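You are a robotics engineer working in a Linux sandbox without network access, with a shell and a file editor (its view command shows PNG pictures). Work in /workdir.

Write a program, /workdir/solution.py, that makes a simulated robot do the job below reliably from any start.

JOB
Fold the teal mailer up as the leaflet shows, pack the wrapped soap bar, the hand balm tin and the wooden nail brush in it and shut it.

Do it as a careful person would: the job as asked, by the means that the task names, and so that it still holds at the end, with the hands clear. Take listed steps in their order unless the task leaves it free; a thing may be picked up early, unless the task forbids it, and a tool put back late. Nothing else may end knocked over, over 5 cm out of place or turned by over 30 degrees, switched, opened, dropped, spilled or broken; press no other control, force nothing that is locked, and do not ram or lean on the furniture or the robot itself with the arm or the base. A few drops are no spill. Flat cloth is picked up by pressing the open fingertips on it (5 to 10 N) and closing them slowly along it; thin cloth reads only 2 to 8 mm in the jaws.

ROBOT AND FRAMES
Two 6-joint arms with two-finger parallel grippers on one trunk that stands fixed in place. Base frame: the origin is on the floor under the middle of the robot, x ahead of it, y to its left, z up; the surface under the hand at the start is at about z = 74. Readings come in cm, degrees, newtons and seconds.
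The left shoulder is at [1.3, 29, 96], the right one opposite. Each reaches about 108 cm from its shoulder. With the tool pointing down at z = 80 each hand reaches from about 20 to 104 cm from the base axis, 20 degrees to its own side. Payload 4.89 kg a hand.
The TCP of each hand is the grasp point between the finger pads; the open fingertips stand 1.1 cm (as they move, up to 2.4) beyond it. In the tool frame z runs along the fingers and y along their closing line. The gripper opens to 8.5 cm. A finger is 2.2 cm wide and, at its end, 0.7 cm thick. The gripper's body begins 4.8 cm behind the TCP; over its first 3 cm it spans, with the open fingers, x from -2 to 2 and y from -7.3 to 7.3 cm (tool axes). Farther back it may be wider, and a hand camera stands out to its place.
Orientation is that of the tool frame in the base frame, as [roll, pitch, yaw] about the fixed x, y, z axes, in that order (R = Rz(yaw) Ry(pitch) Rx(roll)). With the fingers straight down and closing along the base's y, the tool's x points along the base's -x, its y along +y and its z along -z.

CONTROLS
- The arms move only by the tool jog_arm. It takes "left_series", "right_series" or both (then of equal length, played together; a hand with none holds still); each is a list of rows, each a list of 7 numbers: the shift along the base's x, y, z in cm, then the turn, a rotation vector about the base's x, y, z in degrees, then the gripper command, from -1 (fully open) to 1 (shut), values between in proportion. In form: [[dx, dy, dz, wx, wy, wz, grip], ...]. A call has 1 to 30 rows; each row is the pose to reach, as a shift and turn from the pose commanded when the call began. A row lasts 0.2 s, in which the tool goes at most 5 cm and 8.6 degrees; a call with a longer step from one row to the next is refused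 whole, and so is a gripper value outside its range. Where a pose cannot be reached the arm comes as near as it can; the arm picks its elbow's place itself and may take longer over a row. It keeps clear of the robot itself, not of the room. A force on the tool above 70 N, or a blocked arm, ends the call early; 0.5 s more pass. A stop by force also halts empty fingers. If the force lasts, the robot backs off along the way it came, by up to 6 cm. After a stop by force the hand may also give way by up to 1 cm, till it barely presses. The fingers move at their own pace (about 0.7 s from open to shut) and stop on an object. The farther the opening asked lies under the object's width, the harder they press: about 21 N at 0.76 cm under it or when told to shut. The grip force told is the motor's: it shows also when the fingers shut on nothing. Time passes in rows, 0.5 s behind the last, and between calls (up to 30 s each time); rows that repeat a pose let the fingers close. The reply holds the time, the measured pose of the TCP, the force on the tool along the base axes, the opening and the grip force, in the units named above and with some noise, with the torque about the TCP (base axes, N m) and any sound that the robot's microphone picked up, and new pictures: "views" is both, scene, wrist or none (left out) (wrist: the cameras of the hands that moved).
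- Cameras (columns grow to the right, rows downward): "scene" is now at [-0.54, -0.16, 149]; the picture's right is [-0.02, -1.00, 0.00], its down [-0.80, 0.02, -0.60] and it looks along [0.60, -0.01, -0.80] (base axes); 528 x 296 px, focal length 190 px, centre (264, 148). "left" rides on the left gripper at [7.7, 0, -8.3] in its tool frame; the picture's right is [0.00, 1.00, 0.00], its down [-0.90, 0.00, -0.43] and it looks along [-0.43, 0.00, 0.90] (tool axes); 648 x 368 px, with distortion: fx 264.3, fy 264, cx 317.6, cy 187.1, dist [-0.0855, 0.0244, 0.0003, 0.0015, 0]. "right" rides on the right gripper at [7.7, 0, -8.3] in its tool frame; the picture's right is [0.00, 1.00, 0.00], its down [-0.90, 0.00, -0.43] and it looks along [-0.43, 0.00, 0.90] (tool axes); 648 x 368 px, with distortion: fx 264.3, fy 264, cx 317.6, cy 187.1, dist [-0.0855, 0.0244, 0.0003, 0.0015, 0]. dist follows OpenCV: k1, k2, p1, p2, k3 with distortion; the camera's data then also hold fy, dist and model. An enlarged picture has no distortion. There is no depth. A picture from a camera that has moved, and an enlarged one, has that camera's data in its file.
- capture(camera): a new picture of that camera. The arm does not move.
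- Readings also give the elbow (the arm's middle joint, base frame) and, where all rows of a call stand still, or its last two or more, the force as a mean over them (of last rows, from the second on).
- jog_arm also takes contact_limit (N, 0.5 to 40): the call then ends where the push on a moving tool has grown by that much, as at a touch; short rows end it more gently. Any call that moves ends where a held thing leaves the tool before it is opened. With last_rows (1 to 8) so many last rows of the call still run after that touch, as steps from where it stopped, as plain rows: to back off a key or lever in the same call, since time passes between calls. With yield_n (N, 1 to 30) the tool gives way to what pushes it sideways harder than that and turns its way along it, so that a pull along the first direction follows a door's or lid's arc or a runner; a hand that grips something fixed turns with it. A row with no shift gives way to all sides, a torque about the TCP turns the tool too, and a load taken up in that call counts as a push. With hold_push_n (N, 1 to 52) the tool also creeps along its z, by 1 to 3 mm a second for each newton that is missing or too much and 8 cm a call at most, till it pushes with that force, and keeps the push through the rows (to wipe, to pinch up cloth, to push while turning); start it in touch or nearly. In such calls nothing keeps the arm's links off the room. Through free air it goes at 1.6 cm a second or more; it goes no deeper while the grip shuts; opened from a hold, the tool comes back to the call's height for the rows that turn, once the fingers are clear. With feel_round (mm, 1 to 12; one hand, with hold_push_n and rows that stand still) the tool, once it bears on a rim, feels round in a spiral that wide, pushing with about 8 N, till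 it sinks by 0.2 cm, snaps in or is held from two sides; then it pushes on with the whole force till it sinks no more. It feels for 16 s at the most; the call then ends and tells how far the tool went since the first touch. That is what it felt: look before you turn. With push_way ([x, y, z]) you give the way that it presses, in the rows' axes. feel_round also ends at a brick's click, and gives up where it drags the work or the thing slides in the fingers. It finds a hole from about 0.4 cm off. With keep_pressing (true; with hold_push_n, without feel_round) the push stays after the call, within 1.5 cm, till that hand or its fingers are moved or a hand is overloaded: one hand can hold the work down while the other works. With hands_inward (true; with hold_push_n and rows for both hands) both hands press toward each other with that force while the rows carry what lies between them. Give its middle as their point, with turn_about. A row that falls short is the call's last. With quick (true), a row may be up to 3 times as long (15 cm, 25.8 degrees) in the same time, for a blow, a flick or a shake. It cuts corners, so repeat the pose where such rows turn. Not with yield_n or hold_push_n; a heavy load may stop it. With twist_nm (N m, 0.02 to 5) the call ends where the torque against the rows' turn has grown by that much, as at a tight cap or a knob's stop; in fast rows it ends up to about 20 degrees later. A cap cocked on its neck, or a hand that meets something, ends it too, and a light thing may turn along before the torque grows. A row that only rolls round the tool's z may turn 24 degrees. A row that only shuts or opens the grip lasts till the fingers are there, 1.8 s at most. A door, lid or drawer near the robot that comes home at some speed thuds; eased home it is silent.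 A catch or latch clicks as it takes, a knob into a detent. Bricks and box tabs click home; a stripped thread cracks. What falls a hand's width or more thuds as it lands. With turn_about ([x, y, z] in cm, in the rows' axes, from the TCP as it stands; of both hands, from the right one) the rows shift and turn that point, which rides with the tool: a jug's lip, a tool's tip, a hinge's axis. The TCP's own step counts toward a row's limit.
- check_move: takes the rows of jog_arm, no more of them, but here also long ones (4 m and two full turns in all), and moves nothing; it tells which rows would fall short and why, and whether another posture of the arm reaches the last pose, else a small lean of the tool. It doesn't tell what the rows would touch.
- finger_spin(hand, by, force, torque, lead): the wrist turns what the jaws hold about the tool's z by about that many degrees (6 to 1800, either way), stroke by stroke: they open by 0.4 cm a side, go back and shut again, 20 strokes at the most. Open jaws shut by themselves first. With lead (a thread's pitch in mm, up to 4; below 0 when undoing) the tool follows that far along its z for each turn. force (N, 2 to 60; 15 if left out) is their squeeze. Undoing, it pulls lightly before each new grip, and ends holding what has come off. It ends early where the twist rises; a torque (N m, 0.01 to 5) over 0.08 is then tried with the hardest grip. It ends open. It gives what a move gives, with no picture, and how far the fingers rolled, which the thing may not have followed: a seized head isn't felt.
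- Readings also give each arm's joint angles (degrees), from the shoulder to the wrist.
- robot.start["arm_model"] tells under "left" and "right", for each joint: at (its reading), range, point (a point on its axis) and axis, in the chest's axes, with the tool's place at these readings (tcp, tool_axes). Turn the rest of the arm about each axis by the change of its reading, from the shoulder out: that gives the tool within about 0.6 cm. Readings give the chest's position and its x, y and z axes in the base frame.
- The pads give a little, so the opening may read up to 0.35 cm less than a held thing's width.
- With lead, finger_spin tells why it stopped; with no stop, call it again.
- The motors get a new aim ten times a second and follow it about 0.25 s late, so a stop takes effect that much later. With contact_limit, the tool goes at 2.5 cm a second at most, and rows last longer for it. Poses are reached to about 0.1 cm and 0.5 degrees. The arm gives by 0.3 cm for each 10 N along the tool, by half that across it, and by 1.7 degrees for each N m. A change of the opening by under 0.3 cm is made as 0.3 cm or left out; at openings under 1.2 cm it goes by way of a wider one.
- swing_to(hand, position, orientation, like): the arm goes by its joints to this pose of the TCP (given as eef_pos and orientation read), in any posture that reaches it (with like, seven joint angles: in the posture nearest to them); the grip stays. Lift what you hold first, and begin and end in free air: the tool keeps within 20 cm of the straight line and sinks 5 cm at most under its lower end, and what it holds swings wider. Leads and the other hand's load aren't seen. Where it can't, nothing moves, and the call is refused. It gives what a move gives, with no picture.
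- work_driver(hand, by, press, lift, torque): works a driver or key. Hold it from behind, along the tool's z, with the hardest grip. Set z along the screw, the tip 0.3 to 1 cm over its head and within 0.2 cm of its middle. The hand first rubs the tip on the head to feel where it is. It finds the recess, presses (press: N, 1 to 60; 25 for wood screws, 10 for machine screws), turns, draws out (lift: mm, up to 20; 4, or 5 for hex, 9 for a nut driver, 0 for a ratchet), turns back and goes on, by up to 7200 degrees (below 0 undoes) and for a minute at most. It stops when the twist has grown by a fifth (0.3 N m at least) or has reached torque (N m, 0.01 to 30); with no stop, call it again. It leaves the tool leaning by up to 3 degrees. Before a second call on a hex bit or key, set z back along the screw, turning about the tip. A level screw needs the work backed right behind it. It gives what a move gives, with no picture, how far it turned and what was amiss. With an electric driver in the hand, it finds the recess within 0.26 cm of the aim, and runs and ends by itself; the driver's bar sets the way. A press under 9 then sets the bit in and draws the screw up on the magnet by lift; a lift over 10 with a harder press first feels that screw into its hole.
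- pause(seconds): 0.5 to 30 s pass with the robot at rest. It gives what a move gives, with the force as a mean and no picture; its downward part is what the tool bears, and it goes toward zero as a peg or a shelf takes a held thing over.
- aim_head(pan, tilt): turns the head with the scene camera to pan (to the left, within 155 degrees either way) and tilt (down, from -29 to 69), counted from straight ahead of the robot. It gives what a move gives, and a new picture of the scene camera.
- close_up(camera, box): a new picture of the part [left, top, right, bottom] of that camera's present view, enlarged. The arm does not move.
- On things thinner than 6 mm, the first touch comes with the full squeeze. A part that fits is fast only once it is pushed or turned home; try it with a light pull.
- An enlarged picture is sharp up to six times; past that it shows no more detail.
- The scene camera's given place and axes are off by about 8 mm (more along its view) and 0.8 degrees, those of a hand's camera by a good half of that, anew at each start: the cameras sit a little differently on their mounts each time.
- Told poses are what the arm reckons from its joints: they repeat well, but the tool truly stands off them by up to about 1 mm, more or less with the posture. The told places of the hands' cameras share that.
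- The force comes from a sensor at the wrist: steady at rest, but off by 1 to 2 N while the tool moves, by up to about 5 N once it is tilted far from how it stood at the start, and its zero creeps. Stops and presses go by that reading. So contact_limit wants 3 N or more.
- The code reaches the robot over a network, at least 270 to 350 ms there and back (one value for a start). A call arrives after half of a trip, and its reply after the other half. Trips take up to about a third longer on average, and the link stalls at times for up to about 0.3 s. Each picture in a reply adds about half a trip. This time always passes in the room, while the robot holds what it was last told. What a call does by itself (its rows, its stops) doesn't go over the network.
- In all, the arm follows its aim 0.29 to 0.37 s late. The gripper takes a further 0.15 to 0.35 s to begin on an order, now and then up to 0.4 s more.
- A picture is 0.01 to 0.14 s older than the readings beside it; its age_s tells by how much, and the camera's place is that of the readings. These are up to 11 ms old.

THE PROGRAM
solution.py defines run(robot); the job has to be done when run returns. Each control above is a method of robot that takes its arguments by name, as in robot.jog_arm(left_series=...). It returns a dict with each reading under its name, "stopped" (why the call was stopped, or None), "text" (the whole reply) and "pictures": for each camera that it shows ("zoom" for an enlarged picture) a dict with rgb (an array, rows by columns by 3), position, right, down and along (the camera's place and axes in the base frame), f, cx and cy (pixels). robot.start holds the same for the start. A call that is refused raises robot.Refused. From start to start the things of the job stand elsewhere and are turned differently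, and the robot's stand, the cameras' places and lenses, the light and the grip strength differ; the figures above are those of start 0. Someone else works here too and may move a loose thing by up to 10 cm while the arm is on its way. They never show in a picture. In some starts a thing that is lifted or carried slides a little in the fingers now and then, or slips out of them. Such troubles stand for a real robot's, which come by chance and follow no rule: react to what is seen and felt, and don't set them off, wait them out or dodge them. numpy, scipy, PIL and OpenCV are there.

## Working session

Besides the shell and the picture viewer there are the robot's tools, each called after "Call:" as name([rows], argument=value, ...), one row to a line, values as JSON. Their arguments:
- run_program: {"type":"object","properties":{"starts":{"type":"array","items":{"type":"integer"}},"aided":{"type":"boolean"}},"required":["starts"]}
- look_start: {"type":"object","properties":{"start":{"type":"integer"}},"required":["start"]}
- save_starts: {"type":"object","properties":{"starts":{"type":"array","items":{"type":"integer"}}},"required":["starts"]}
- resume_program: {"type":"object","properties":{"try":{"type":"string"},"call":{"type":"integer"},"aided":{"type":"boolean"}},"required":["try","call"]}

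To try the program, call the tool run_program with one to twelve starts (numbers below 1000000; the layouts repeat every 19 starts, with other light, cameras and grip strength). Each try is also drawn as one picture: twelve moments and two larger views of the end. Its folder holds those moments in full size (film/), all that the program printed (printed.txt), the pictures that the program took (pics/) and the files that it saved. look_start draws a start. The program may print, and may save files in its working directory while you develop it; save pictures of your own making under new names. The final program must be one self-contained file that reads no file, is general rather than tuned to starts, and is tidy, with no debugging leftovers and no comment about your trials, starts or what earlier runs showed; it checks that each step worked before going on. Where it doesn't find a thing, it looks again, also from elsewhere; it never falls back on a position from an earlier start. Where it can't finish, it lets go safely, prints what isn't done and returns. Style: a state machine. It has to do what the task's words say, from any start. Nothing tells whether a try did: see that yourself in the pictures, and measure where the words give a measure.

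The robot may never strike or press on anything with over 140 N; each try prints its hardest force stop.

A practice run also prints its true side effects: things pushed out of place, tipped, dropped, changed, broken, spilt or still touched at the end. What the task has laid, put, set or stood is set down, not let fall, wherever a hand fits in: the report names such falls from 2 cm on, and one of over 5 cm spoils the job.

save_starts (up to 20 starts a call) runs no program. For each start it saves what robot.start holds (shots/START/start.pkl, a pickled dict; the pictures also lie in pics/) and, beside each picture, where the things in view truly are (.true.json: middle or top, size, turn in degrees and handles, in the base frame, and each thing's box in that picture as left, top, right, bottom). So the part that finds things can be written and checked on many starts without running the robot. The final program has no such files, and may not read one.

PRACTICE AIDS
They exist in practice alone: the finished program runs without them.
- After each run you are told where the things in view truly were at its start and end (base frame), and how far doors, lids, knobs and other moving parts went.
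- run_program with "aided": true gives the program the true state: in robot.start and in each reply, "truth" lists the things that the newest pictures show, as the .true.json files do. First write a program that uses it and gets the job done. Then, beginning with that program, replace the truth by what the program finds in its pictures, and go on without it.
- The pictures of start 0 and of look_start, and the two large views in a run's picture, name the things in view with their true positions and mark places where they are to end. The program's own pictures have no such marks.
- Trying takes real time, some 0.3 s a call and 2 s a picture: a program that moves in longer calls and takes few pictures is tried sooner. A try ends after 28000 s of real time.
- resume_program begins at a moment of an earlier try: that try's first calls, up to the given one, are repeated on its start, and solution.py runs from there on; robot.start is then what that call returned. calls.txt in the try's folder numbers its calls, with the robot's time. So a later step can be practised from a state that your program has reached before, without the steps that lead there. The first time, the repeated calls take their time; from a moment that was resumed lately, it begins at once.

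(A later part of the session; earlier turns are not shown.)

```bash
cd /workdir; cat src/50_fold.py; cat dev/shim.py dev/x1.py dev/mk.sh
```

```text
# ---------------------------------------------------------------- folding

OVERFOLD = 138.0
DWELL = 3.0


def leaning(side, degrees):
    """A hand that leans out to its own side, its camera uppermost, its fingers spread along X."""
    return lean(side * EY, degrees) @ aim(-EZ, -side * EY)


UPRIGHT = aim(-EZ, -EX)


class Grab:
    """Where and how a hand meets the edge of a flat flap.

    edge: the point for the first fingertip; along: the way from it to the second one;
    rise: how far the first one lifts the edge; drift: how the edge shifts while it is raised.
    """

    def __init__(self, edge, inward, along, upright, width, rise, drift, tilt):
        self.edge, self.inward, self.along, self.upright = edge, inward, along, upright
        self.width, self.rise, self.drift, self.tilt = width, rise, drift, tilt
        span = width + PAD_Y
        face, towards = np.sign(upright[:, 0] @ inward), np.sign(upright[:, 1] @ along)
        self.yaw = np.degrees(0.4 / span) * np.sign(np.cross(EZ, along) @ inward)
        self.roll = np.degrees(np.arcsin((rise - 0.1) / span))
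        self.first = vec(face * PAD_X, -towards * span / 2, 0)
        self.second = vec(face * PAD_X, towards * span / 2, 0.1 - rise)
        self.hover = self.pose(edge - 0.9 * inward + 0.7 * EZ, self.first, -1)

    def pose(self, point, on_finger, yaw, roll=0.0, tilt=0.0, pace=0.6):
        """The pose with a point of a finger at a place; yaw, roll and tilt are shares of the full angles."""
        R = (lean(-self.inward, tilt * self.tilt) @ rot(np.cross(EZ, self.along), roll * self.roll)
             @ rot(EZ, yaw * self.yaw) @ self.upright)
        return Pose(point - R @ on_finger, R, self.width, pace)


def swung(pose, contact, hinge, degrees, with_hand=False, pace=1.5):
    """The pose in which a point of contact has been carried round a hinge of the flat blank."""
    panel = PANELS[hinge]
    turn = rot(np.cross(panel.outward, EZ), degrees)
    arrived = panel.hinge + turn @ (contact - panel.hinge)
    if not with_hand:
        turn = np.eye(3)
    return Pose(arrived + turn @ (pose.tip - contact), turn @ pose.R, pose.width, pace)


def on_card(side, x, y, outward, backward=0.0):
    """The pose in which shut fingers stand on flat card."""
    return touching(vec(x, y, CARD), -EZ, lean(EX, backward) @ leaning(side, outward), 0.0)


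class Folder:
    """The two-handed moves that fold the mailer.  All poses are in the box frame."""

    def __init__(self, hands):
        self.hands = hands

    def standby(self, side):
        return Pose(vec(-6, side * 27, 20), UPRIGHT, 0.0)

    def withdraw(self, paths=None):
        """Takes both hands to where they wait, by way of any given poses."""
        self.hands.move({side: [*(paths or {}).get(side, ()), self.standby(side)] for side in HAND})

    def hold_down(self, side, spot, newtons, other=()):
        """Presses on a spot, while the other hand goes through some poses, and checks that it bears on the card."""
        hands = self.hands
        paths = {side: [moved(spot, -11 * spot.R[:, 2]), moved(spot, 0.3 * EZ, wait=1)], -side: other}
        hands.move({hand: path for hand, path in paths.items() if path})
        hands.press(side, newtons, rows=7)
        height = hands.measured(side).tip[2] - spot.tip[2]
        print('      hold',height,hands.force(side))
        if not -1.2 < height < 0.6 or hands.force(side)[2] < 0.5 * newtons:
            raise Setback(f"the holding hand presses with {hands.force(side)[2]:.0f} N at {height:.1f} cm")

    def let_go(self, side):
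        """Ends a press.  Returns the pose from which the hand can go anywhere."""
        self.hands.lift(side)
        pose = self.hands.pose(side)
        return moved(pose, -9 * pose.R[:, 2])

    def get_under(self, side, grab, newtons=6.0):
        """Gets both fingertips under the edge of a flap that lies flat.

        The first fingertip is set against the cut edge and lifts it a little by friction as
        the hand rolls; the second one, still on the table, then takes the edge on its face.
        Returns the pose at the end and the point at which the edge rests on the fingers.
        """
        hands = self.hands

        def now():
            pose = hands.measured(side)
            return pose.tip + pose.R @ grab.first

        if not hands.feel(side, -1.6 * EZ):
            raise Setback("the table was not felt beside the flap")
        hands.move({side: [grab.pose(grab.edge - 0.25 * grab.inward + (now()[2] + 0.04) * EZ, grab.first, -1, pace=0.3)]})
        hands.press(side, newtons, grab.inward, 8)
        start = now()
        print('      edge felt at',start-grab.edge,hands.force(side),hands.force(-side))
        if abs((start - grab.edge) @ grab.inward) > 1.2:
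            raise Setback("the flap's edge was not felt")
        start += 0.12 * grab.inward
        roll = [grab.pose(start + k * grab.rise * EZ, grab.first, -1, k, pace=0.5) for k in (0, 0.33, 0.66, 1)]
        level = grab.pose(start + grab.rise * EZ, grab.first, 0, 1)
        taken = level.tip + level.R @ grab.second + 0.05 * grab.inward
        tilting = [grab.pose(taken + k * 1.7 * EZ + k * (0.4 + 0.6 * k) * grab.drift * grab.inward, grab.second, 1, 1, k)
                   for k in (0, 0.5, 1)]
        raised = taken + 1.9 * EZ + (grab.drift + 0.9) * grab.inward
        last = grab.pose(raised, grab.second, 0, 0, 1)
        hands.move({side: roll + [level] + tilting + [last]})
        return last

    def arc(self, panel, x, y, states, R, width, pace=2.0):
        """Poses that push on a point of a panel's outer face through a list of fold states."""
        return [touching(*outside_of(panel, x, y, angles), R, width, pace) for angles in states]

    def overfold(self, side, arc, seconds=DWELL):
        self.hands.move({side: arc})
        self.hands.call("pause", seconds=seconds)

    def front_wall(self):
        hands = self.hands
        grab = Grab(vec(-FRONT_X, -3.6, 0), EX, EY, UPRIGHT, 6.6, 1.1, 0.6, 38)
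        self.hold_down(RIGHT, on_card(RIGHT, 2.5, -1, 20, 25), 36, [moved(grab.hover, 10 * EZ), moved(grab.hover, wait=1)])
        under = self.get_under(LEFT, grab, 10.0)
        DBG('under')
        arc = self.arc("front", -11.7, 0, [{"front": a} for a in np.linspace(45, OVERFOLD - 3, 8)], under.R, under.width)
        hands.move({LEFT: arc})
        hands.press(LEFT, 11, outside_of("front", 0, 0, {"front": OVERFOLD})[1], 14)
        DBG('over')
        back = arc[::-1][:7]
        hands.move({LEFT: back + [moved(back[-1], vec(-2, 0, 8))]})
        self.withdraw({RIGHT: [self.let_go(RIGHT)]})

    def back_wall(self):
        hands = self.hands
        grab = Grab(vec(19.6, WING_END, 0), -EY, EX, leaning(LEFT, 0), 2.6, 1.1, 0.7, 48)
        self.hold_down(RIGHT, on_card(RIGHT, -0.4, -3, 35), 46, [moved(grab.hover, 12 * EZ), moved(grab.hover, wait=1)])
        under = self.get_under(LEFT, grab, 7.0)
        DBG('under')
        crease = vec(21.0, LID_Y + 1.3, 1.1)
        rise = []
        for angle in (5, 12, 20, 32, 44, 56, 68, 80):
            R = rot(under.R[:, 0], -0.55 * angle) @ under.R
            rise.append(swung(Pose(crease - PAD_X * R[:, 0], R, 1.0), crease, "back", angle, True, 1.2))
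        hands.move({LEFT: rise})
        DBG('rise')
        R = lean(EX, 15) @ leaning(LEFT, 45)
        behind = lean(EX, 15) @ leaning(LEFT, 35)
        over = [self.arc("lid", x, y, [{"back": a}], turn, 0.0, 3.0)[0] for a, x, y, turn in
                ((22, 21, 19, R), (22, 21, 9, R), (42, 21, 8.5, R), (58, 20.5, 8.5, R), (75, 20, 8, R), (90, 19, 8, behind),
                 (105, 17.5, 7, behind), (120, 16.5, 7, behind), (132, 16, 7, behind), (OVERFOLD + 2, 16, 7, behind))]
        hands.move({LEFT: rise[::-1][:6] + [moved(rise[2], 8 * EY)]})
        DBG('free')
        hands.lift(RIGHT)
        self.hold_down(RIGHT, on_card(RIGHT, 0, -20.5, 40), 24, over[:1])
        self.overfold(LEFT, over[1:])
        DBG('over')
        hands.move({LEFT: over[::-1][:7] + [moved(over[3], vec(2, 14, 2))]})
        self.withdraw({RIGHT: [self.let_go(RIGHT)]})

    def on_base(self, side, y=2.8):
        """Where a hand holds the base down between the walls, its camera out of the other hand's way."""
        return touching(vec(-0.3, side * y, CARD), -EZ, lean(side * EY, 15) @ aim(-EZ, side * EY), 0.0)

    def ears(self, side, angles):
        hands = self.hands
        R = lean(-EX, 20) @ lean(side * EY, 45) @ UPRIGHT
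        arcs = [self.arc((wall + " ear", side), x, side * 15.0,
                         [{**angles, (wall + " ear", side): a} for a in (-22, *np.linspace(10, OVERFOLD - 3, 7))], R, 0.0)
                for wall, x in (("front", -10.0), ("back", 10.0))]
        outside = [moved(arc[0], vec(0, side * 6, 2)) for arc in arcs]
        self.hold_down(-side, self.on_base(-side, 4.0), 24, [moved(outside[0], 9 * EZ), outside[0]])
        for arc, out in zip(arcs, outside):
            self.overfold(side, [out] + arc)
            DBG('ear over')
            hands.move({side: [arc[-2], arc[-3], arc[-4], moved(arc[-4], side * 7 * EY)]})
        self.withdraw({side: [moved(hands.pose(side), vec(-3, side * 2, 8))], -side: [self.let_go(-side)]})

    def side_wall(self, side):
        hands = self.hands
        outer, top, inner = ((name, side) for name in ("outer", "top", "inner"))
        grab = Grab(vec(-3.6, side * 24.4, 0), -side * EY, EX, leaning(side, 0), 6.6, 1.2, 0.45, 48)
        self.hold_down(-side, self.on_base(-side), 34, [moved(grab.hover, 12 * EZ), moved(grab.hover, wait=1)])
        under = self.get_under(side, grab, 7.0)
        DBG('under')
        contact = vec(-1.5, side * 22.6, 0)
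        arc = [Pose(outside_of(inner, *contact[:2], {outer: a})[0] - PAD_X * under.R[:, 0], under.R, 2.0, 1.2)
               for a in (16, 24, 33, 42)]
        arc += self.arc(inner, *contact[:2], [{outer: a} for a in (55, 70, 85)], under.R, 2.0)
        arc += self.arc(inner, contact[0], side * 19.5, [{outer: 94, top: 10, inner: 6}], under.R, 2.0)
        self.overfold(side, arc)
        DBG('up')
        hands.move({side: arc[:2:-1] + [moved(arc[3], vec(0, side * 6, 1))]})
        self.withdraw({side: [moved(arc[3], vec(0, side * 8, 8))], -side: [self.let_go(-side)]})

    def square_walls(self, side):
        """Draws the front and back wall upright by bearing on the corners of one side's ears and closing the fingers."""
        hands = self.hands
        spot = Pose(vec(0, side * 11.3, 6.9), aim(-EZ, side * EY), 8.4)
        hands.move({side: [moved(hands.pose(side), 10 * EZ), moved(spot, 4 * EZ), moved(spot, 0.4 * EZ, wait=1)]})
        DBG('over ears')
        hands.press(side, 8, rows=7)
        on = hands.pose(side)
        hands.press(side, 8, rows=0, then=[moved(on, vec(0, 0, -0.2 * k), width=8.4 - 1.2 * k, wait=1) for k in (1, 2, 3)])

    def roll_side(self, side, square):
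        hands = self.hands
        outer, top, inner = ((name, side) for name in ("outer", "top", "inner"))

        def pushing(angles, down, tilt, width=None, pace=0.5, wait=0):
            """The inner fingertip on the inner wall, so far down from its crease; with no width, the other one on the outer wall."""
            R = lean(side * EY, tilt) @ lean(-EX, 10) @ UPRIGHT
            across = R[:, 1] * np.sign(R[1, 1]) * side
            point, _ = outside_of(inner, -0.5, side * (INNER_Y + down), dict(zip((outer, top, inner), angles)))
            if width is None:
                width = (BASE_Y + 0.15 - abs(point[1])) / abs(across[1])
            return Pose(point + across * width / 2, R, width, pace, wait)

        start = moved(pushing((33, 0, 0), 2.0, 48, 4.5), vec(0, side * 1.0, 0), 2.0)
        self.hold_down(-side, self.on_base(-side), 24, [moved(start, vec(0, side * 9, 10)), moved(start, vec(0, side * 7, 0.5))])
        hands.move({side: [start] + [pushing(angles, 2.0, 48, 4.5, 1.5) for angles in
                                     ((50, 0, 0), (65, 0, 0), (80, 0, 0), (90, 5, 5), (90, 20, 20), (90, 30, 38))]
                    + [pushing((90, 33, 52), 1.8, 48)]})
        DBG('rolled')
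        if square:
            hands.lift(-side)
            self.square_walls(-side)
            DBG('drawn')
        hands.move({side: [pushing((90, 70, 24), 2.0, 44)]
                    + [pushing((90, *angles), 5.6, tilt, pace=1.0) for *angles, tilt in
                       ((72, 24, 26), (76, 35, 15), (80, 47, 5), (84, 58, 0), (86, 68, 0))]})
        DBG('half')
        clear = self.let_go(-side)
        pinch = pushing((90, 72, 106), 5.25, 0, 1.15, 0.25, 1)
        hands.move({side: [pushing((90, 80, 88), 5.45, 0), pinch, moved(pinch, wait=5, width=0.3), moved(pinch, wait=4)]})
        DBG('nearly')
        hands.move({side: [moved(pinch, -0.8 * EZ, 0.2, 3)]})
        DBG('slid')
        hands.move({side: [moved(pinch, 0.0, 0.3, 3, width=6.0), moved(pinch, 9 * EZ, 2.0, width=6.0)]})
        self.withdraw({side: [moved(pinch, 14 * EZ, width=6.0)], -side: [clear]})

    def press_home(self, side):
        """Presses on a rolled side wall to drive its tabs into their slots."""
        strip = Pose(vec(0, side * 10.5, 7.05), lean(-EX, 10) @ UPRIGHT, 0.0)
        self.hands.move({side: [moved(strip, 7 * EZ), moved(strip, 0.6 * EZ, 1.5)]})
        self.hands.press(side, 34, rows=12)
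        DBG('pressed')
        self.withdraw({side: [self.let_go(side)]})

    def wing(self, side, angles):
        """Turns a wing of the lid in with the front finger and creases it sharply against the lid with both."""
        hands = self.hands
        wing = "wing", side

        def pushing(angle, width, pace=1.5, wait=0):
            R = rot(EZ, -side * 12) @ leaning(side, 52)
            point, _ = outside_of(wing, 19.6, side * (LID_Y + 4.3), {**angles, wing: angle})
            return Pose(point + R[:, 1] * np.sign(R[0, 1]) * width / 2 - 0.8 * R[:, 0], R, width, pace, wait)

        arc = [pushing(a, 5.6) for a in (-25, *np.linspace(10, 125, 7))]
        outside = moved(arc[0], vec(0, side * 7, 2))
        spot = touching(vec(-2, -side * 3.0, CARD), -EZ, lean(-side * EY, 10) @ UPRIGHT, 0.0)
        self.hold_down(-side, spot, 24, [moved(outside, vec(-8, side * 3, 4)), outside])
        near = pushing(138, 3.3, 0.5)
        pinch = moved(near, vec(0.3, 0, 0), width=0.5, wait=4)
        hands.move({side: arc + [near]})
        DBG('near')
        self.overfold(side, [pinch])
        DBG('pinched')
        hands.move({side: [moved(near, wait=3), arc[-1], arc[-2], arc[-3], arc[-4], moved(arc[-4], side * 7 * EY)]})
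        self.withdraw({-side: [self.let_go(-side)]})

    def on_rim(self, side, x=0.0):
        """Where a hand holds the finished tray down by the outer top edge of a side wall, clear of the lid."""
        return Pose(vec(x, side * 11.45, 6.55), lean(side * EY, 30) @ aim(-EZ, side * EY), 0.0)

    def kink_tuck(self, side, angles):
        """Takes the upright tuck flap loosely between the fingers and turns it forward about its crease."""
        hands = self.hands

        def fork(angle, width, out=0.0, pace=1.5, wait=0):
            R, t = fold_frames({**angles, "tuck": angle})["tuck"]
            fingers = rot(EZ, side * 15) @ -EX
            tool = aim(fingers, -side * EY)
            return Pose(R @ (vec(TUCK_X + 1.8, side * 3.0, CARD / 2) - out * fingers) + t, R @ tool, width, pace, wait)

        above = fork(0, 6.0, 7.0, 4.0)
        self.hold_down(-side, self.on_rim(-side, -2.5), 30, [moved(above, vec(-8, side * 5, 0)), above])
        hands.move({side: [fork(0, 6.0), fork(0, 0.6, wait=4)]})
        DBG('forked')
        self.overfold(side, [fork(a, 0.6) for a in np.linspace(12, 70, 6)])
        DBG('kinked')
        hands.move({side: [fork(52, 0.6), fork(38, 0.6), fork(38, 3.0, wait=3), fork(38, 3.0, 8.0, 2.5)]})
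        self.withdraw({side: [moved(hands.pose(side), vec(-5, side * 10, 0))], -side: [self.let_go(-side)]})

    def fold_tuck(self, side, angles):
        """Leads the edge of the kinked tuck flap down round its crease, so that the lid stays upright."""
        hands = self.hands

        def on_edge(angle, pace=1.0):
            R = lean(-EX, np.interp(angle, (60, OVERFOLD), (12, 42))) @ UPRIGHT
            return Pose(outside_of("tuck", TUCK_END, side * 3.0, {**angles, "tuck": angle})[0] + 0.1 * R[:, 0], R, 0.0, pace)

        start = on_edge(angles["tuck"])
        above = moved(start, 1.5 * EZ)
        self.hold_down(-side, self.on_rim(-side, -2.5), 30, [moved(above, vec(-6, side * 6, 3)), above])
        DBG('above')
        arc = [on_edge(a) for a in np.linspace(angles["tuck"], OVERFOLD - 8, 10)]
        hands.move({side: arc[:4]})
        DBG('part')
        self.overfold(side, arc[4:])
        DBG('tuck over')
        back = [on_edge(a) for a in (115, 100, 85, 70)]
        hands.move({side: back + [moved(back[-1], vec(-3, 0, 3))]})
        self.withdraw({side: [moved(hands.pose(side), vec(-3, side * 10, 0))], -side: [self.let_go(-side)]})

    def shut_lid(self, side, angles):
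        """Holds the corner between lid and tuck flap with two fingertips and swings the flap in behind the front wall."""
        hands = self.hands

        def astride(lid, tuck, slack=0.0, pace=1.0):
            state = {**angles, "lid": lid, "tuck": tuck}
            front, _ = outside_of("tuck", TUCK_X + 3.2, side * 2.0, state)
            behind, into = outside_of("lid", TUCK_X, side * 2.0, state)
            R = lean(-EX, max(0, angles["back"] + lid + tuck / 2 - 180)) @ leaning(side, 0)
            across = R[:, 1] * np.sign(R[0, 1])
            width = (behind - front) @ into / (across @ into) + slack
            return Pose(front + across * width / 2, R, width, pace)

        def on_lid(lid, tilt, width):
            point, _ = outside_of("lid", TUCK_X - 3.2, side * 2.0, {**angles, "lid": lid})
            R = lean(-EX, tilt) @ leaning(side, 0)
            return Pose(point - R[:, 1] * np.sign(R[0, 1]) * width / 2, R, width, 0.5)

        lid = angles["lid"]
        start = astride(lid, angles["tuck"] - 8, 1.5)
        above = moved(start, 4 * EZ)
        self.hold_down(-side, self.on_rim(-side, -3.5), 30, [moved(above, vec(-4, side * 8, 1)), above])
        hands.move({side: [start, astride(lid, 95, 1.5)] + [astride(max(lid, a), b, slack) for a, b, slack in
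                                                            ((10, 104, 1.0), (20, 110, 0.5), (32, 114, 0.1))]})
        DBG('astride')
        hands.move({side: [astride(42, 116), astride(52, 117), astride(60, 117)]})
        DBG('above rim')
        hands.move({side: [astride(67, 115, pace=0.5), astride(74, 108, pace=0.5)]})
        DBG('entered')
        hands.move({side: [on_lid(76, 26, 4.8), on_lid(81, 12, 5.4), on_lid(86, 0, 5.4), on_lid(179 - angles["back"], 0, 5.4)]})
        DBG('down')
        hands.press(side, 10, rows=12)
        DBG('pressed')
        self.withdraw({side: [self.let_go(side)], -side: [self.let_go(-side)]})

# ---------------------------------------------------------------- dev shim (truth)
np.set_printoptions(precision=2,suppress=True,linewidth=200)
def tname(n):
    if isinstance(n,tuple): return 'teal mailer '+HAND[n[1]]+' '+{'wing':'lid wing','outer':'outer wall','top':'wall top','inner':'inner wall'}.get(n[0],n[0])
    return 'teal mailer '+{'front':'front wall','back':'back wall','tuck':'tuck flap'}.get(n,n)
def short(n): return (n[0].replace('front ','f').replace('back ','b')+'LR'[n[1]<0]) if isinstance(n,tuple) else n
class Dev:
    def __init__(s,robot):
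        s.n=0; s.T={}; s.robot=robot; s.Refused=robot.Refused; s.start=robot.start; s.take(robot.start); s.sc=robot.start.get('pictures',{}).get('scene')
    def take(s,r):
        s.new={t['name']:t for t in r.get('truth') or []}; s.T.update(s.new); s.r=r
    def __getattr__(s,name):
        def f(**kw):
            s.n+=1; r=getattr(s.robot,name)(**kw); s.take(r)
            for l in r['text'].split('\n'):
                if any(k in l.lower() for k in('click','sound','heard','thud','short')): print('      #',s.n,l[:200])
            if r.get('stopped') and 'contact_limit' not in kw: print('      #',s.n,'STOP',r['stopped'][:60])
            return r
        return f
    def angles(s): return {n:s.new[tname(n)]['now'] for n in HINGES if tname(n) in s.new}
    def snap(s,H,tag='',at=(3,0,6),half=30,cams=()):
        if s.sc is None: s.sc=H.call('capture',camera='scene')['pictures']['scene']
        p=s.sc; o=H.origin if H.origin[2] else np.array([*s.T['teal mailer']['centre'][:2],74])
        d=o+H.axes@np.array(at,float)-p['position']; z=d@p['along']; u=p['cx']+p['f']*(d@p['right'])/z; v=p['cy']+p['f']*(d@p['down'])/z; k=half*p['f']/z
        H.call('close_up',camera='scene',box=[int(u-k),int(v-k*.56),int(u+k),int(v+k*.56)]); N=s.new
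        for c in cams: H.call('capture',camera=c); N.update(s.new)
        s.new=N; s.say(H,tag)
    def say(s,H,tag=''):
        m=s.new.get('teal mailer')
        print(f"[{s.n} t={H.reply.get('time',0):.0f}] {tag}",*['%s(%.1f %.1f %.1f) F(%.0f %.0f %.0f) w%.1f'%('LR'[k<0],*H.measured(k).tip,*H.force(k),H.opening(k)) for k in HAND if H.measured(k).tip[2]<19 or abs(H.measured(k).tip[1])<26],end='' if m else '\n')
        A=s.angles(); old=s.__dict__.setdefault('old',{}); ch={n:a for n,a in A.items() if abs(a-old.get(n,0))>1.2}; old.update(ch)
        if m: print('      ',' '.join(f'{short(n)}={a:.0f}' for n,a in ch.items()),m['centre'],m['yaw'],m['tilt'])
    def frame(s,H):
        m=s.T['teal mailer']; c=np.array(m['centre'][:2]); hd=m['yaw']+90
        a,b=s.T.get(tname(('outer',1))),s.T.get(tname(('outer',-1)))
        if a and b:
            d=np.array(a['pivot'])-b['pivot']; h2=np.degrees(np.arctan2(-d[0],d[1]))
            if abs(wrap(h2-hd))<1: hd=np.clip(hd+wrap(h2-hd),hd-.5,hd+.5)
        H.use_frame([*c,73.93],hd)
def peek(H,cam,at,half):
    p=H.call('capture',camera=cam)['pictures'][cam]
    d=H.origin+H.axes@np.array(at,float)-p['position']; z=d@p['along']; u=p['cx']+p['f']*(d@p['right'])/z; v=p['cy']+p['f']*(d@p['down'])/z; k=half*p['f']/z
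    box=[int(u-k),int(v-k*.56),int(u+k),int(v+k*.56)]
    return lambda: H.call('close_up',camera=cam,box=box)
def known(D,**kw):
    A={'front':89,'back':89,**kw}; A.update({n:D.T[tname(n)]['now'] for n in HINGES if tname(n) in D.T}); return A
import pickle
def lookpose(side): return Pose(vec(0,side*19,33),lean(side*EY,6)@aim(-EZ,side*EY),0.0)
def record(D,H,tag,paths=None):
    r=None
    H.move(paths or {s:[lookpose(s)._replace(wait=1)] for s in HAND})
    V={c:H.call('capture',camera=c)['pictures'][c] for c in('left','right')}
    D.snap(H,tag,at=(5,0,6),half=36); V['zoom']=D.r['pictures']['zoom']
    pickle.dump((V,dict(D.T)),open(f'obs_{D.n:03d}_{tag}.pkl','wb'))
def run(robot):
    global DBG
    D=Dev(robot); H=Hands(D); D.frame(H); F=Folder(H)
    DBG=lambda tag='',**k: None
    record(D,H,'flat')
    record(D,H,'flat90',{s:[Pose(vec(2,s*19,33),UPRIGHT,0.0,4,1)] for s in HAND})
    record(D,H,'flat180',{s:[Pose(vec(2,s*17,33),leaning(s,10),0.0,4,1)] for s in HAND})
    F.withdraw()
    hands=H
    grab = Grab(vec(-FRONT_X, -3.6, 0), EX, EY, UPRIGHT, 6.6, 1.1, 0.6, 38)
    F.hold_down(RIGHT, on_card(RIGHT, 2.5, -1, 20, 25), 36, [moved(grab.hover, 10 * EZ), moved(grab.hover, wait=1)])
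    under = F.get_under(LEFT, grab, 10.0)
    arc = F.arc("front", -11.7, 0, [{"front": a} for a in np.linspace(45, 135, 8)], under.R, under.width)
    hands.move({LEFT: arc}); D.snap(H,'135',cams=['left'])
    for a in (142,149,156):
        more=F.arc("front", -11.7, 0, [{"front": a}], under.R, under.width,0.3)
        hands.move({LEFT:[more[0]._replace(wait=4)]}); D.snap(H,str(a),cams=['left'])
    back = arc[::-1][:7]
    hands.move({LEFT: back + [moved(back[-1], vec(-2, 0, 8))]})
    F.withdraw({RIGHT: [F.let_go(RIGHT)]})
    record(D,H,'front')
#!/bin/bash
# usage: dev/mk.sh [experiment]  -> builds solution.py
cd /workdir
if [ -n "$1" ]; then cat src/*.py dev/shim.py dev/$1.py > solution.py; else cat src/*.py > solution.py; fi
python3 -c "import ast;ast.parse(open('solution.py').read())" && wc -l solution.py
```

```bash
cd /workdir; cat dev/dry.py dev/t3.py dev/chk.py dev/kin.py dev/lay.py dev/mont.py; ls runs | tail -8; ls shots/0 shots/0/pics
```

```text
"""dry run of Folder stages: hand-hand gap, IK, clearance; active hinges are pushed kinematically"""
import sys; sys.path.insert(0,'/workdir/dev')
from chk import *
import chk
A=load(); globals().update({k:v for k,v in A.items() if not k.startswith('__')})
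def sub(h): return [n for n in PANELS if n==h or (PANELS[n].parent and h in chain(n))]
def chain(n):
    o=[]
    while n: o.append(n); n=PANELS[n].parent
    return o
def sh(n): return (n[0].replace('front ','f').replace('back ','b')+'LR'[n[1]<0]) if isinstance(n,tuple) else n
def cp(p): return (p.tip-p.R[:,2]*reach(p.width),p.R,p.width)
class Dry(Hands):
    def __init__(s,angles,active=(),c=(53,5),limits={},start=None,quiet=False):
        s.origin,s.axes=np.zeros(3),np.eye(3); s.goal={}; s.width={}; s.ang=dict(angles); s.active=list(active); s.c=c; s.lim=limits; s.n=0; s.quiet=quiet
        s.rest={h:angles.get(h,0) for h in active}; s.frames=[]; s.q={}; s.reply={}; s.pressing={}
        for k in HAND: s.set(k,(start or {}).get(k) or Folder(s).standby(k))
    def set(s,k,p): s.goal[k]=s._in_base(p); s.width[k]=p.width
    def resync(s,k): pass
    def measured(s,k): return s.pose(k)
    def opening(s,k): return s.width[k]
    def force(s,k): return s.pressing.get(k,np.zeros(3))
    def call(s,name,**kw): return {'stopped':None,'text':''}
    def press(s,k,n,way=-EZ,rows=5,then=()):
        s.pressing[k]=-n*way
        if way[2]==-1: p=s.pose(k); s.set(k,moved(p,-0.3*EZ))
        if then: s.move({k:list(then)})
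    def feel(s,k,way,limit=3,pace=.25):
        p=s.pose(k)
        if way[2]<0 and p.tip[2]+way[2]<0: way=way*p.tip[2]/-way[2]
        s.move({k:[moved(p,way)]}); return True
    def pen(s,poses,h):
        F=fold_frames(s.ang); P=np.vstack([panel_pts(n)@F[n][0].T+F[n][1] for n in sub(h)]); best=(9,'')
        for p in poses:
            for n,c,R,hh in wboxes(p):
                best=min(best,(sdf_box(P,c,R,hh).min()-CARD/2,n))
        return best
    def move(s,paths,**o):
        s.n+=1
        steps={k:s._steps(k,[p._replace(pace=min(p.pace,1.0),wait=0) for p in path]) for k,path in paths.items()}
        N=max(map(len,steps.values())); gap=(99,); low=arm=99; cl={}; qs={k:[] for k in paths}; bad=[]; push=set()
        for i in range(N):
            for k,st in steps.items(): s.set(k,st[min(i,len(st)-1)])
            P={k:cp(s.pose(k)) for k in HAND}
            for h in s.active:
                while s.ang.get(h,0)>s.rest[h]:
                    s.ang[h]-=1
                    if s.pen([P[k] for k in paths],h)[0]<0: s.ang[h]+=1; break
                a0=s.ang.get(h,0)
                while s.ang.get(h,0)<min(s.lim.get(h,140),a0+25):
                    d,part=s.pen([P[k] for k in paths],h)
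                    if d>-0.12: break
                    s.ang[h]=s.ang.get(h,0)+1; push.add(part)
                s.rest[h]=max(s.rest[h],.6*(s.ang.get(h,0)-6.5))
                s.mx=getattr(s,'mx',{}); s.mx[h]=max(s.mx.get(h,0),s.ang.get(h,0))
            if np.linalg.norm(P[1][0]-P[-1][0])<45: gap=min(gap,hands_gap(P[1],P[-1]))
            C=card(s.ang)
            for k in HAND:
                for (part,pn),d in clear(P[k],s.ang,C=C).items():
                    if part in('pad','backing','follower') and (pn=='table' or pn=='base' or any(pn in sub(h) for h in s.active)) and d>-0.45: continue
                    key=('LR'[k<0],pn); cl[key]=min(cl.get(key,(99,)),(round(d,1),part))
            for k in paths:
                q,ok=joints(HAND[k],P[k],s.c,s.q.get(k)); s.q[k]=q; qs[k].append(q); L=ARMS[HAND[k]].lim
                if not ok or (q<L[:,0]+3).any() or (q>L[:,1]-3).any(): bad.append((HAND[k],i,np.round(q)))
            SK={}
            for k in HAND:
                if k not in s.q: s.q[k]=joints(HAND[k],P[k],s.c)[0]
                SK[k]=skeleton(HAND[k],s.q[k],s.c)[2:]; low=min(low,SK[k][1:4,2].min())
                SK[k]=np.vstack([np.linspace(a,b,8) for a,b in zip(SK[k],SK[k][1:])])
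            arm=min(arm,np.linalg.norm(SK[1][:,None]-SK[-1],axis=2).min())
            s.frames.append((dict(s.ang),[P[1],P[-1]],s.n))
        w=sorted(cl.items(),key=lambda e:e[1])[:5]
        if not s.quiet:
            print(f"m{s.n} f{len(s.frames)}",''.join('LR'[k<0] for k in paths),*(['gap',gap] if gap[0]<6 else []),*([f'LOW {low:.0f}'] if low<14 else []),*([f'ARMS {arm:.0f}'] if arm<22 else []),' '.join(f"{a}.{v[1]}/{sh(b)}={v[0]}" for (a,b),v in w if v[0]<1.5),'|',' '.join(f'{sh(h)}={s.ang.get(h,0):.0f}({s.mx[h]:.0f})' for h in s.active),*push,
              *[f"j5 {np.array(v)[:,4].min():.0f}..{np.array(v)[:,4].max():.0f} j6 {np.array(v)[:,5].min():.0f}..{np.array(v)[:,5].max():.0f}" for v in qs.values()], ('BAD',len(bad),bad[len(bad)//2]) if bad else '')
        return False
    def show(s,idx,cols=3,**kw): sheet([render(s.frames[i][0],s.frames[i][1],**kw) for i in idx],cols)
A['DBG']=lambda *a,**k:None
def dry(angles,active,**kw):
    H=Dry(angles,active,**kw)
    def dbg(tag='',**k):
        if tag=='under': H.ang[H.active[0]]=35; H.move({s:[H.pose(s)] for s in HAND if abs(H.pose(s).tip[2]-1.8)<1})
    A['DBG']=dbg
    return H,Folder(H)
from dry import *
an={'front':89,'back':89,'lid':0,('wing',1):23}
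for s in(1,-1): an.update({('outer',s):90,('top',s):90,('inner',s):90,('front ear',s):90,('back ear',s):90})
for s in (1,-1):
    H,F=dry(an,[('wing',s)],limits={('wing',s):150}); F.wing(s,an); an['wing',s]=88; print()
H.show([40,46,52,58,62,64],3,eye=(-30,-20,80),at=(3,-5,14),f=800,size=(450,380))
"""offline clearance checker / renderer (dev only)"""
import sys,os,glob,numpy as np,cv2
sys.path.insert(0,'/workdir/dev')
import kin
np.set_printoptions(precision=2,suppress=True,linewidth=200)
def load(upto='99'):
    ns={}
    exec(compile(''.join(open(f).read() for f in sorted(glob.glob('/workdir/src/*.py')) if os.path.basename(f)[:2]<=upto),'src','exec'),ns); return ns
S=load('39'); globals().update({k:v for k,v in S.items() if not k.startswith('__')})
def _tipz(w):
    a=3.7-(8.53-w)/2; return 1.1+np.sqrt(5.75**2-a*a)-4.4
def gboxes(w):
    t=_tipz(w); B=[]
    def bx(n,x,y,z): B.append((n,np.array([np.mean(x),np.mean(y),np.mean(z)]),np.eye(3),np.abs([np.diff(x)[0],np.diff(y)[0],np.diff(z)[0]])/2))
    def bar(n,hx,a,b,r,s):
        a=np.array([0,s*a[0],a[1]]);b=np.array([0,s*b[0],b[1]]); d=unit(b-a); B.append((n,(a+b)/2,np.c_[EX,np.cross(d,EX),d],np.array([hx,r,np.linalg.norm(b-a)/2+r*.5])))
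    for s in(1,-1):
        h=w/2
        bx('pad',(-1.1,1.1),(s*h,s*(h+.65)),(t-3.75,t))
        bx('backing',(-.75,.75),(s*h,s*(h+1.3)),(t-3.75,t-.7))
        bar('follower',1.1,(h+.7,t-1.2),(h+2.45,t-5.1),.6,s)
        bar('spring',1.95,(h+.8,t-4.6),(1.3,-7.9),.6,s)
        bar('coupler',1.1,(h+2.45,t-5.1),(5.6+1.1*w/8.5,-6.6-2.2*w/8.5),.6,s)
        bar('driver',1.1,(5.6+1.1*w/8.5,-6.6-2.2*w/8.5),(3,-8.5),.6,s)
    bx('palm',(-2,2),(-3.75,3.75),(-7.8,-4.85)); bx('body',(-3.1,3.1),(-3.75,3.75),(-10.2,-7.8))
    bx('base',(-3.5,3.5),(-3.5,3.5),(-20,-10.2)); bx('xbox',(-6,-3.5),(-1.8,1.8),(-11.5,-7.6))
    bx('cam',(6.3,9.8),(-2.4,2.4),(-12.3,-7.8)); bx('mount',(3,8),(-1.5,1.5),(-13.5,-11))
    return B
def sdf_box(P,c,R,h):
    q=np.abs((P-c)@R)-h; return np.linalg.norm(np.maximum(q,0),axis=1)+np.minimum(q.max(1),0)
_pts={}
def panel_pts(n):
    if n not in _pts:
        o=np.array(PANELS[n].outline,np.float32); P=[]
        for a,b in zip(o,np.roll(o,-1,0)): P+=list(np.linspace(a,b,int(np.linalg.norm(b-a)/.3)+2))
        lo,hi=o.min(0),o.max(0)
        P+=[(x,y) for x in np.arange(lo[0],hi[0],.5) for y in np.arange(lo[1],hi[1],.5) if cv2.pointPolygonTest(o,(float(x),float(y)),False)>0]
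        _pts[n]=np.c_[np.array(P),np.full(len(P),CARD/2)]
    return _pts[n]
def card(angles):
    F=fold_frames(angles); return {n:panel_pts(n)@F[n][0].T+F[n][1] for n in PANELS}
CORN=np.array([[i,j,k] for i in(-1,1) for j in(-1,1) for k in(-1,1)])
def wboxes(pose):
    p,R,w=pose; return [(n,p+R@c,R@Q,h) for n,c,Q,h in gboxes(w)]
def clear(pose,angles,skip=(),C=None):
    """{(part,panel):dist} in the box frame"""
    C=C or card(angles); out={}
    for n,c,R,h in wboxes(pose):
        for k,P in C.items():
            if k in skip: continue
            d=sdf_box(P,c,R,h).min()-CARD/2; out[n,k]=min(out.get((n,k),99),d)
        out[n,'table']=min(out.get((n,'table'),99),((CORN*h)@R.T+c)[:,2].min())
    return out
def worst(d,k=4,drop=lambda part,panel:False): return [(a,b,round(float(v),2)) for (a,b),v in sorted(d.items(),key=lambda e:e[1]) if not drop(a,b)][:k]
G3=np.array([[i,j,k] for i in(-1,0,1) for j in(-1,0,1) for k in(-1,-.5,0,.5,1)])
def hands_gap(a,b):
    A,B=wboxes(a),wboxes(b); best=(99,)
    for X,Y in((A,B),(B,A)):
        P=np.vstack([(G3*h)@R.T+c for n,c,R,h in X]); names=np.repeat([x[0] for x in X],len(G3))
        for n,c,R,h in Y:
            d=sdf_box(P,c,R,h); i=d.argmin()
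            if d[i]<best[0]: best=(round(float(d[i]),2),str(names[i]),n)
    return best
ARMS=kin.arms(13); Q0={'left':[20,26,77,103,90,20],'right':[-8,4,100,105,90,-8]}
def joints(hand,pose,c=(53,5),q=None):
    q,ok=ARMS[hand].ik(pose[0]+[c[0],c[1],74],pose[1],Q0[hand] if q is None else q); return q,ok
def skeleton(hand,q,c=(53,5)):
    p,R,P,A=ARMS[hand].fk(q); return np.vstack([P,p-R[:,2]*14])-[c[0],c[1],74]
def render(angles,poses=(),eye=(-60,-35,50),at=(2,0,8),f=1000,size=(640,480),skel=()):
    z=unit(np.array(at,float)-eye); x=unit(np.cross(z,EZ if abs(z[2])<.99 else EX)); y=np.cross(z,x); Cm=np.c_[x,y,z]
    im=np.full((size[1],size[0],3),200,np.uint8); zb=np.zeros(im.shape[:2]); V,U=np.mgrid[:size[1],:size[0]]
    rays=np.stack([(U-size[0]/2)/f,(V-size[1]/2)/f,U*0+1.],-1)
    def poly(P,col):
        Q=(P-eye)@Cm; uv=Q[:,:2]/Q[:,2:]*f+np.array(size)/2
        n=sum(np.cross(a,b) for a,b in zip(Q,np.roll(Q,-1,0))); n=n/(np.linalg.norm(n)+1e-9)
        m=np.zeros(im.shape[:2],np.uint8); I=np.round(uv).astype(np.int32); cv2.fillPoly(m,[I],1); cv2.polylines(m,[I],True,2)
        k=m>0; iz=(rays[k]@n)/(Q[0]@n+1e-9); iz=np.clip(iz,1/Q[:,2].max(),1/Q[:,2].min()); ok=iz>zb[k]
        c=np.array(col)*(.55+.45*abs(n@unit([.3,.6,.7]))); cc=np.where(m[k][:,None]==2,c*.4,c)
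        t=im[k]; t[ok]=cc[ok]; im[k]=t; t=zb[k]; t[ok]=iz[ok]; zb[k]=t
    F=fold_frames(angles)
    for n,pn in PANELS.items(): poly(np.c_[np.array(pn.outline),np.full(len(pn.outline),CARD/2)]@F[n][0].T+F[n][1],(170,190,70))
    for i,ps in enumerate(poses):
        for n,c,R,h in wboxes(ps):
            W=(CORN*h)@R.T+c
            for fc in((0,1,3,2),(4,5,7,6),(0,1,5,4),(2,3,7,6),(0,2,6,4),(1,3,7,5)): poly(W[list(fc)],(60,60,230) if n=='pad' else (60,200,230) if n=='cam' else [(160,140,140),(140,140,170)][i%2])
    for sk in skel:
        Q=(sk[2:]-eye)@Cm; cv2.polylines(im,[np.round(Q[:,:2]/Q[:,2:]*f+np.array(size)/2).astype(np.int32)],False,(200,0,0),3)
    return im
def sheet(ims,cols=3,fn='/workdir/dev/m.png'):
    ims=list(ims)+[ims[0]*0]*(-len(ims)%cols); cv2.imwrite(fn,np.vstack([np.hstack(ims[i:i+cols]) for i in range(0,len(ims),cols)]))
def tp(tip,R,w=0): return (np.array(tip,float)-R[:,2]*_tipz(w),R,w)
import numpy as np,pickle
from scipy.spatial.transform import Rotation as Rot
def rodr(a,q):
    K=np.array([[0,-a[2],a[1]],[a[2],0,-a[0]],[-a[1],a[0],0]]); return np.eye(3)+np.sin(q)*K+(1-np.cos(q))*K@K
class Arm:
    def __init__(s,m,chest=(0,0,96.)):
        k=[0,1,3,4,5,6]
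        s.at=np.array(m['at'])[k]; s.lim=np.array(m['range'])[k]; s.pt=np.array(m['point'])[k]+chest
        s.ax=np.array(m['axis'])[k]; s.ax/=np.linalg.norm(s.ax,axis=1)[:,None]
        s.tcp=np.array(m['tcp'])+chest; s.R0=Rot.from_matrix(np.array(m['tool_axes']).T).as_matrix()
    def fk(s,q):
        R=np.eye(3); t=np.zeros(3); P=[];A=[]
        for i in range(6):
            P.append(R@s.pt[i]+t); A.append(R@s.ax[i])
            r=rodr(s.ax[i],np.radians(q[i]-s.at[i])); t=t+R@(s.pt[i]-r@s.pt[i]); R=R@r
        return R@s.tcp+t,R@s.R0,np.array(P),np.array(A)
    def ik(s,p,R,q):
        q=np.array(q,float)
        for it in range(60):
            p0,R0,P,A=s.fk(q); e=np.r_[p-p0,20*Rot.from_matrix(R@R0.T).as_rotvec()]
            if np.linalg.norm(e)<0.01: return q,True
            J=np.r_[np.cross(A,p0-P).T,20*A.T]
            d=np.degrees(np.linalg.solve(J.T@J+0.3*np.eye(6),J.T@e)); q=q+d*min(1,15/np.abs(d).max())
        return q,False
def arms(n=13):
    st=pickle.load(open(f'/workdir/shots/{n}/start.pkl','rb'))
    return {h:Arm(st['arm_model'][h]) for h in('left','right')}
import sys; sys.path.insert(0,'/workdir/dev')
from chk import *
import json,pickle
def truth(s):
    T={}
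    for c in('left','right','scene'): T.update({t['name']:t for t in json.load(open(f'/workdir/shots/{s}/pics/000_{c}.true.json'))['things']})
    return T
if __name__=='__main__':
    from top import top
    ims=[]
    for s in range(19):
        st=pickle.load(open(f'/workdir/shots/{s}/start.pkl','rb')); T=truth(s); m=T['teal mailer']
        print(s,m['centre'],wrap(m['yaw']+90),*[(n.split()[-1],T[n]['centre'][:2]) if n in T else '-' for n in('wrapped soap bar','hand balm tin','wooden nail brush')],*( [T['leaflet']['centre'],T['leaflet']['yaw']] if 'leaflet' in T else []),st['head pan, tilt'],st['pictures']['scene']['f'],np.round(st['chest position'],1),np.round(st['left_eef_pos']),np.round(st['right_eef_pos']))
import sys,glob,os
from PIL import Image,ImageDraw
run=sorted(glob.glob('/workdir/runs/*'),key=os.path.getmtime)[-1] if sys.argv[1]=='last' else glob.glob('/workdir/runs/'+sys.argv[1]+'*')[0]
pat=sys.argv[2] if len(sys.argv)>2 else 'zoom'
fs=[f for f in sorted(glob.glob(run+'/pics/*.png')) if any(p in os.path.basename(f) for p in pat.split(','))]
if len(sys.argv)>3: fs=eval('fs['+sys.argv[3]+']')
cols=int(sys.argv[4]) if len(sys.argv)>4 else 3
sc=float(sys.argv[5]) if len(sys.argv)>5 else 1
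w,h=int(528*sc),int(296*sc)
M=Image.new('RGB',(w*cols,h*((len(fs)+cols-1)//cols)))
for i,f in enumerate(fs):
    im=Image.open(f).convert('RGB').resize((w,h),Image.LANCZOS).point(lambda v:255*(v/255)**0.7); ImageDraw.Draw(im).text((3,3),os.path.basename(f),fill='yellow'); M.paste(im,(i%cols*w,i//cols*h))
M.save('/workdir/dev/m.png'); print(run,len(fs))
047_start12
048_start12
049_start12
050_start12
051_start12
052_start12
053_start12
054_start12
shots/0:
pics
start.pkl

shots/0/pics:
000_left.json
000_left.png
000_left.true.json
000_right.json
000_right.png
000_right.true.json
000_scene.json
000_scene.png
000_scene.true.json
```

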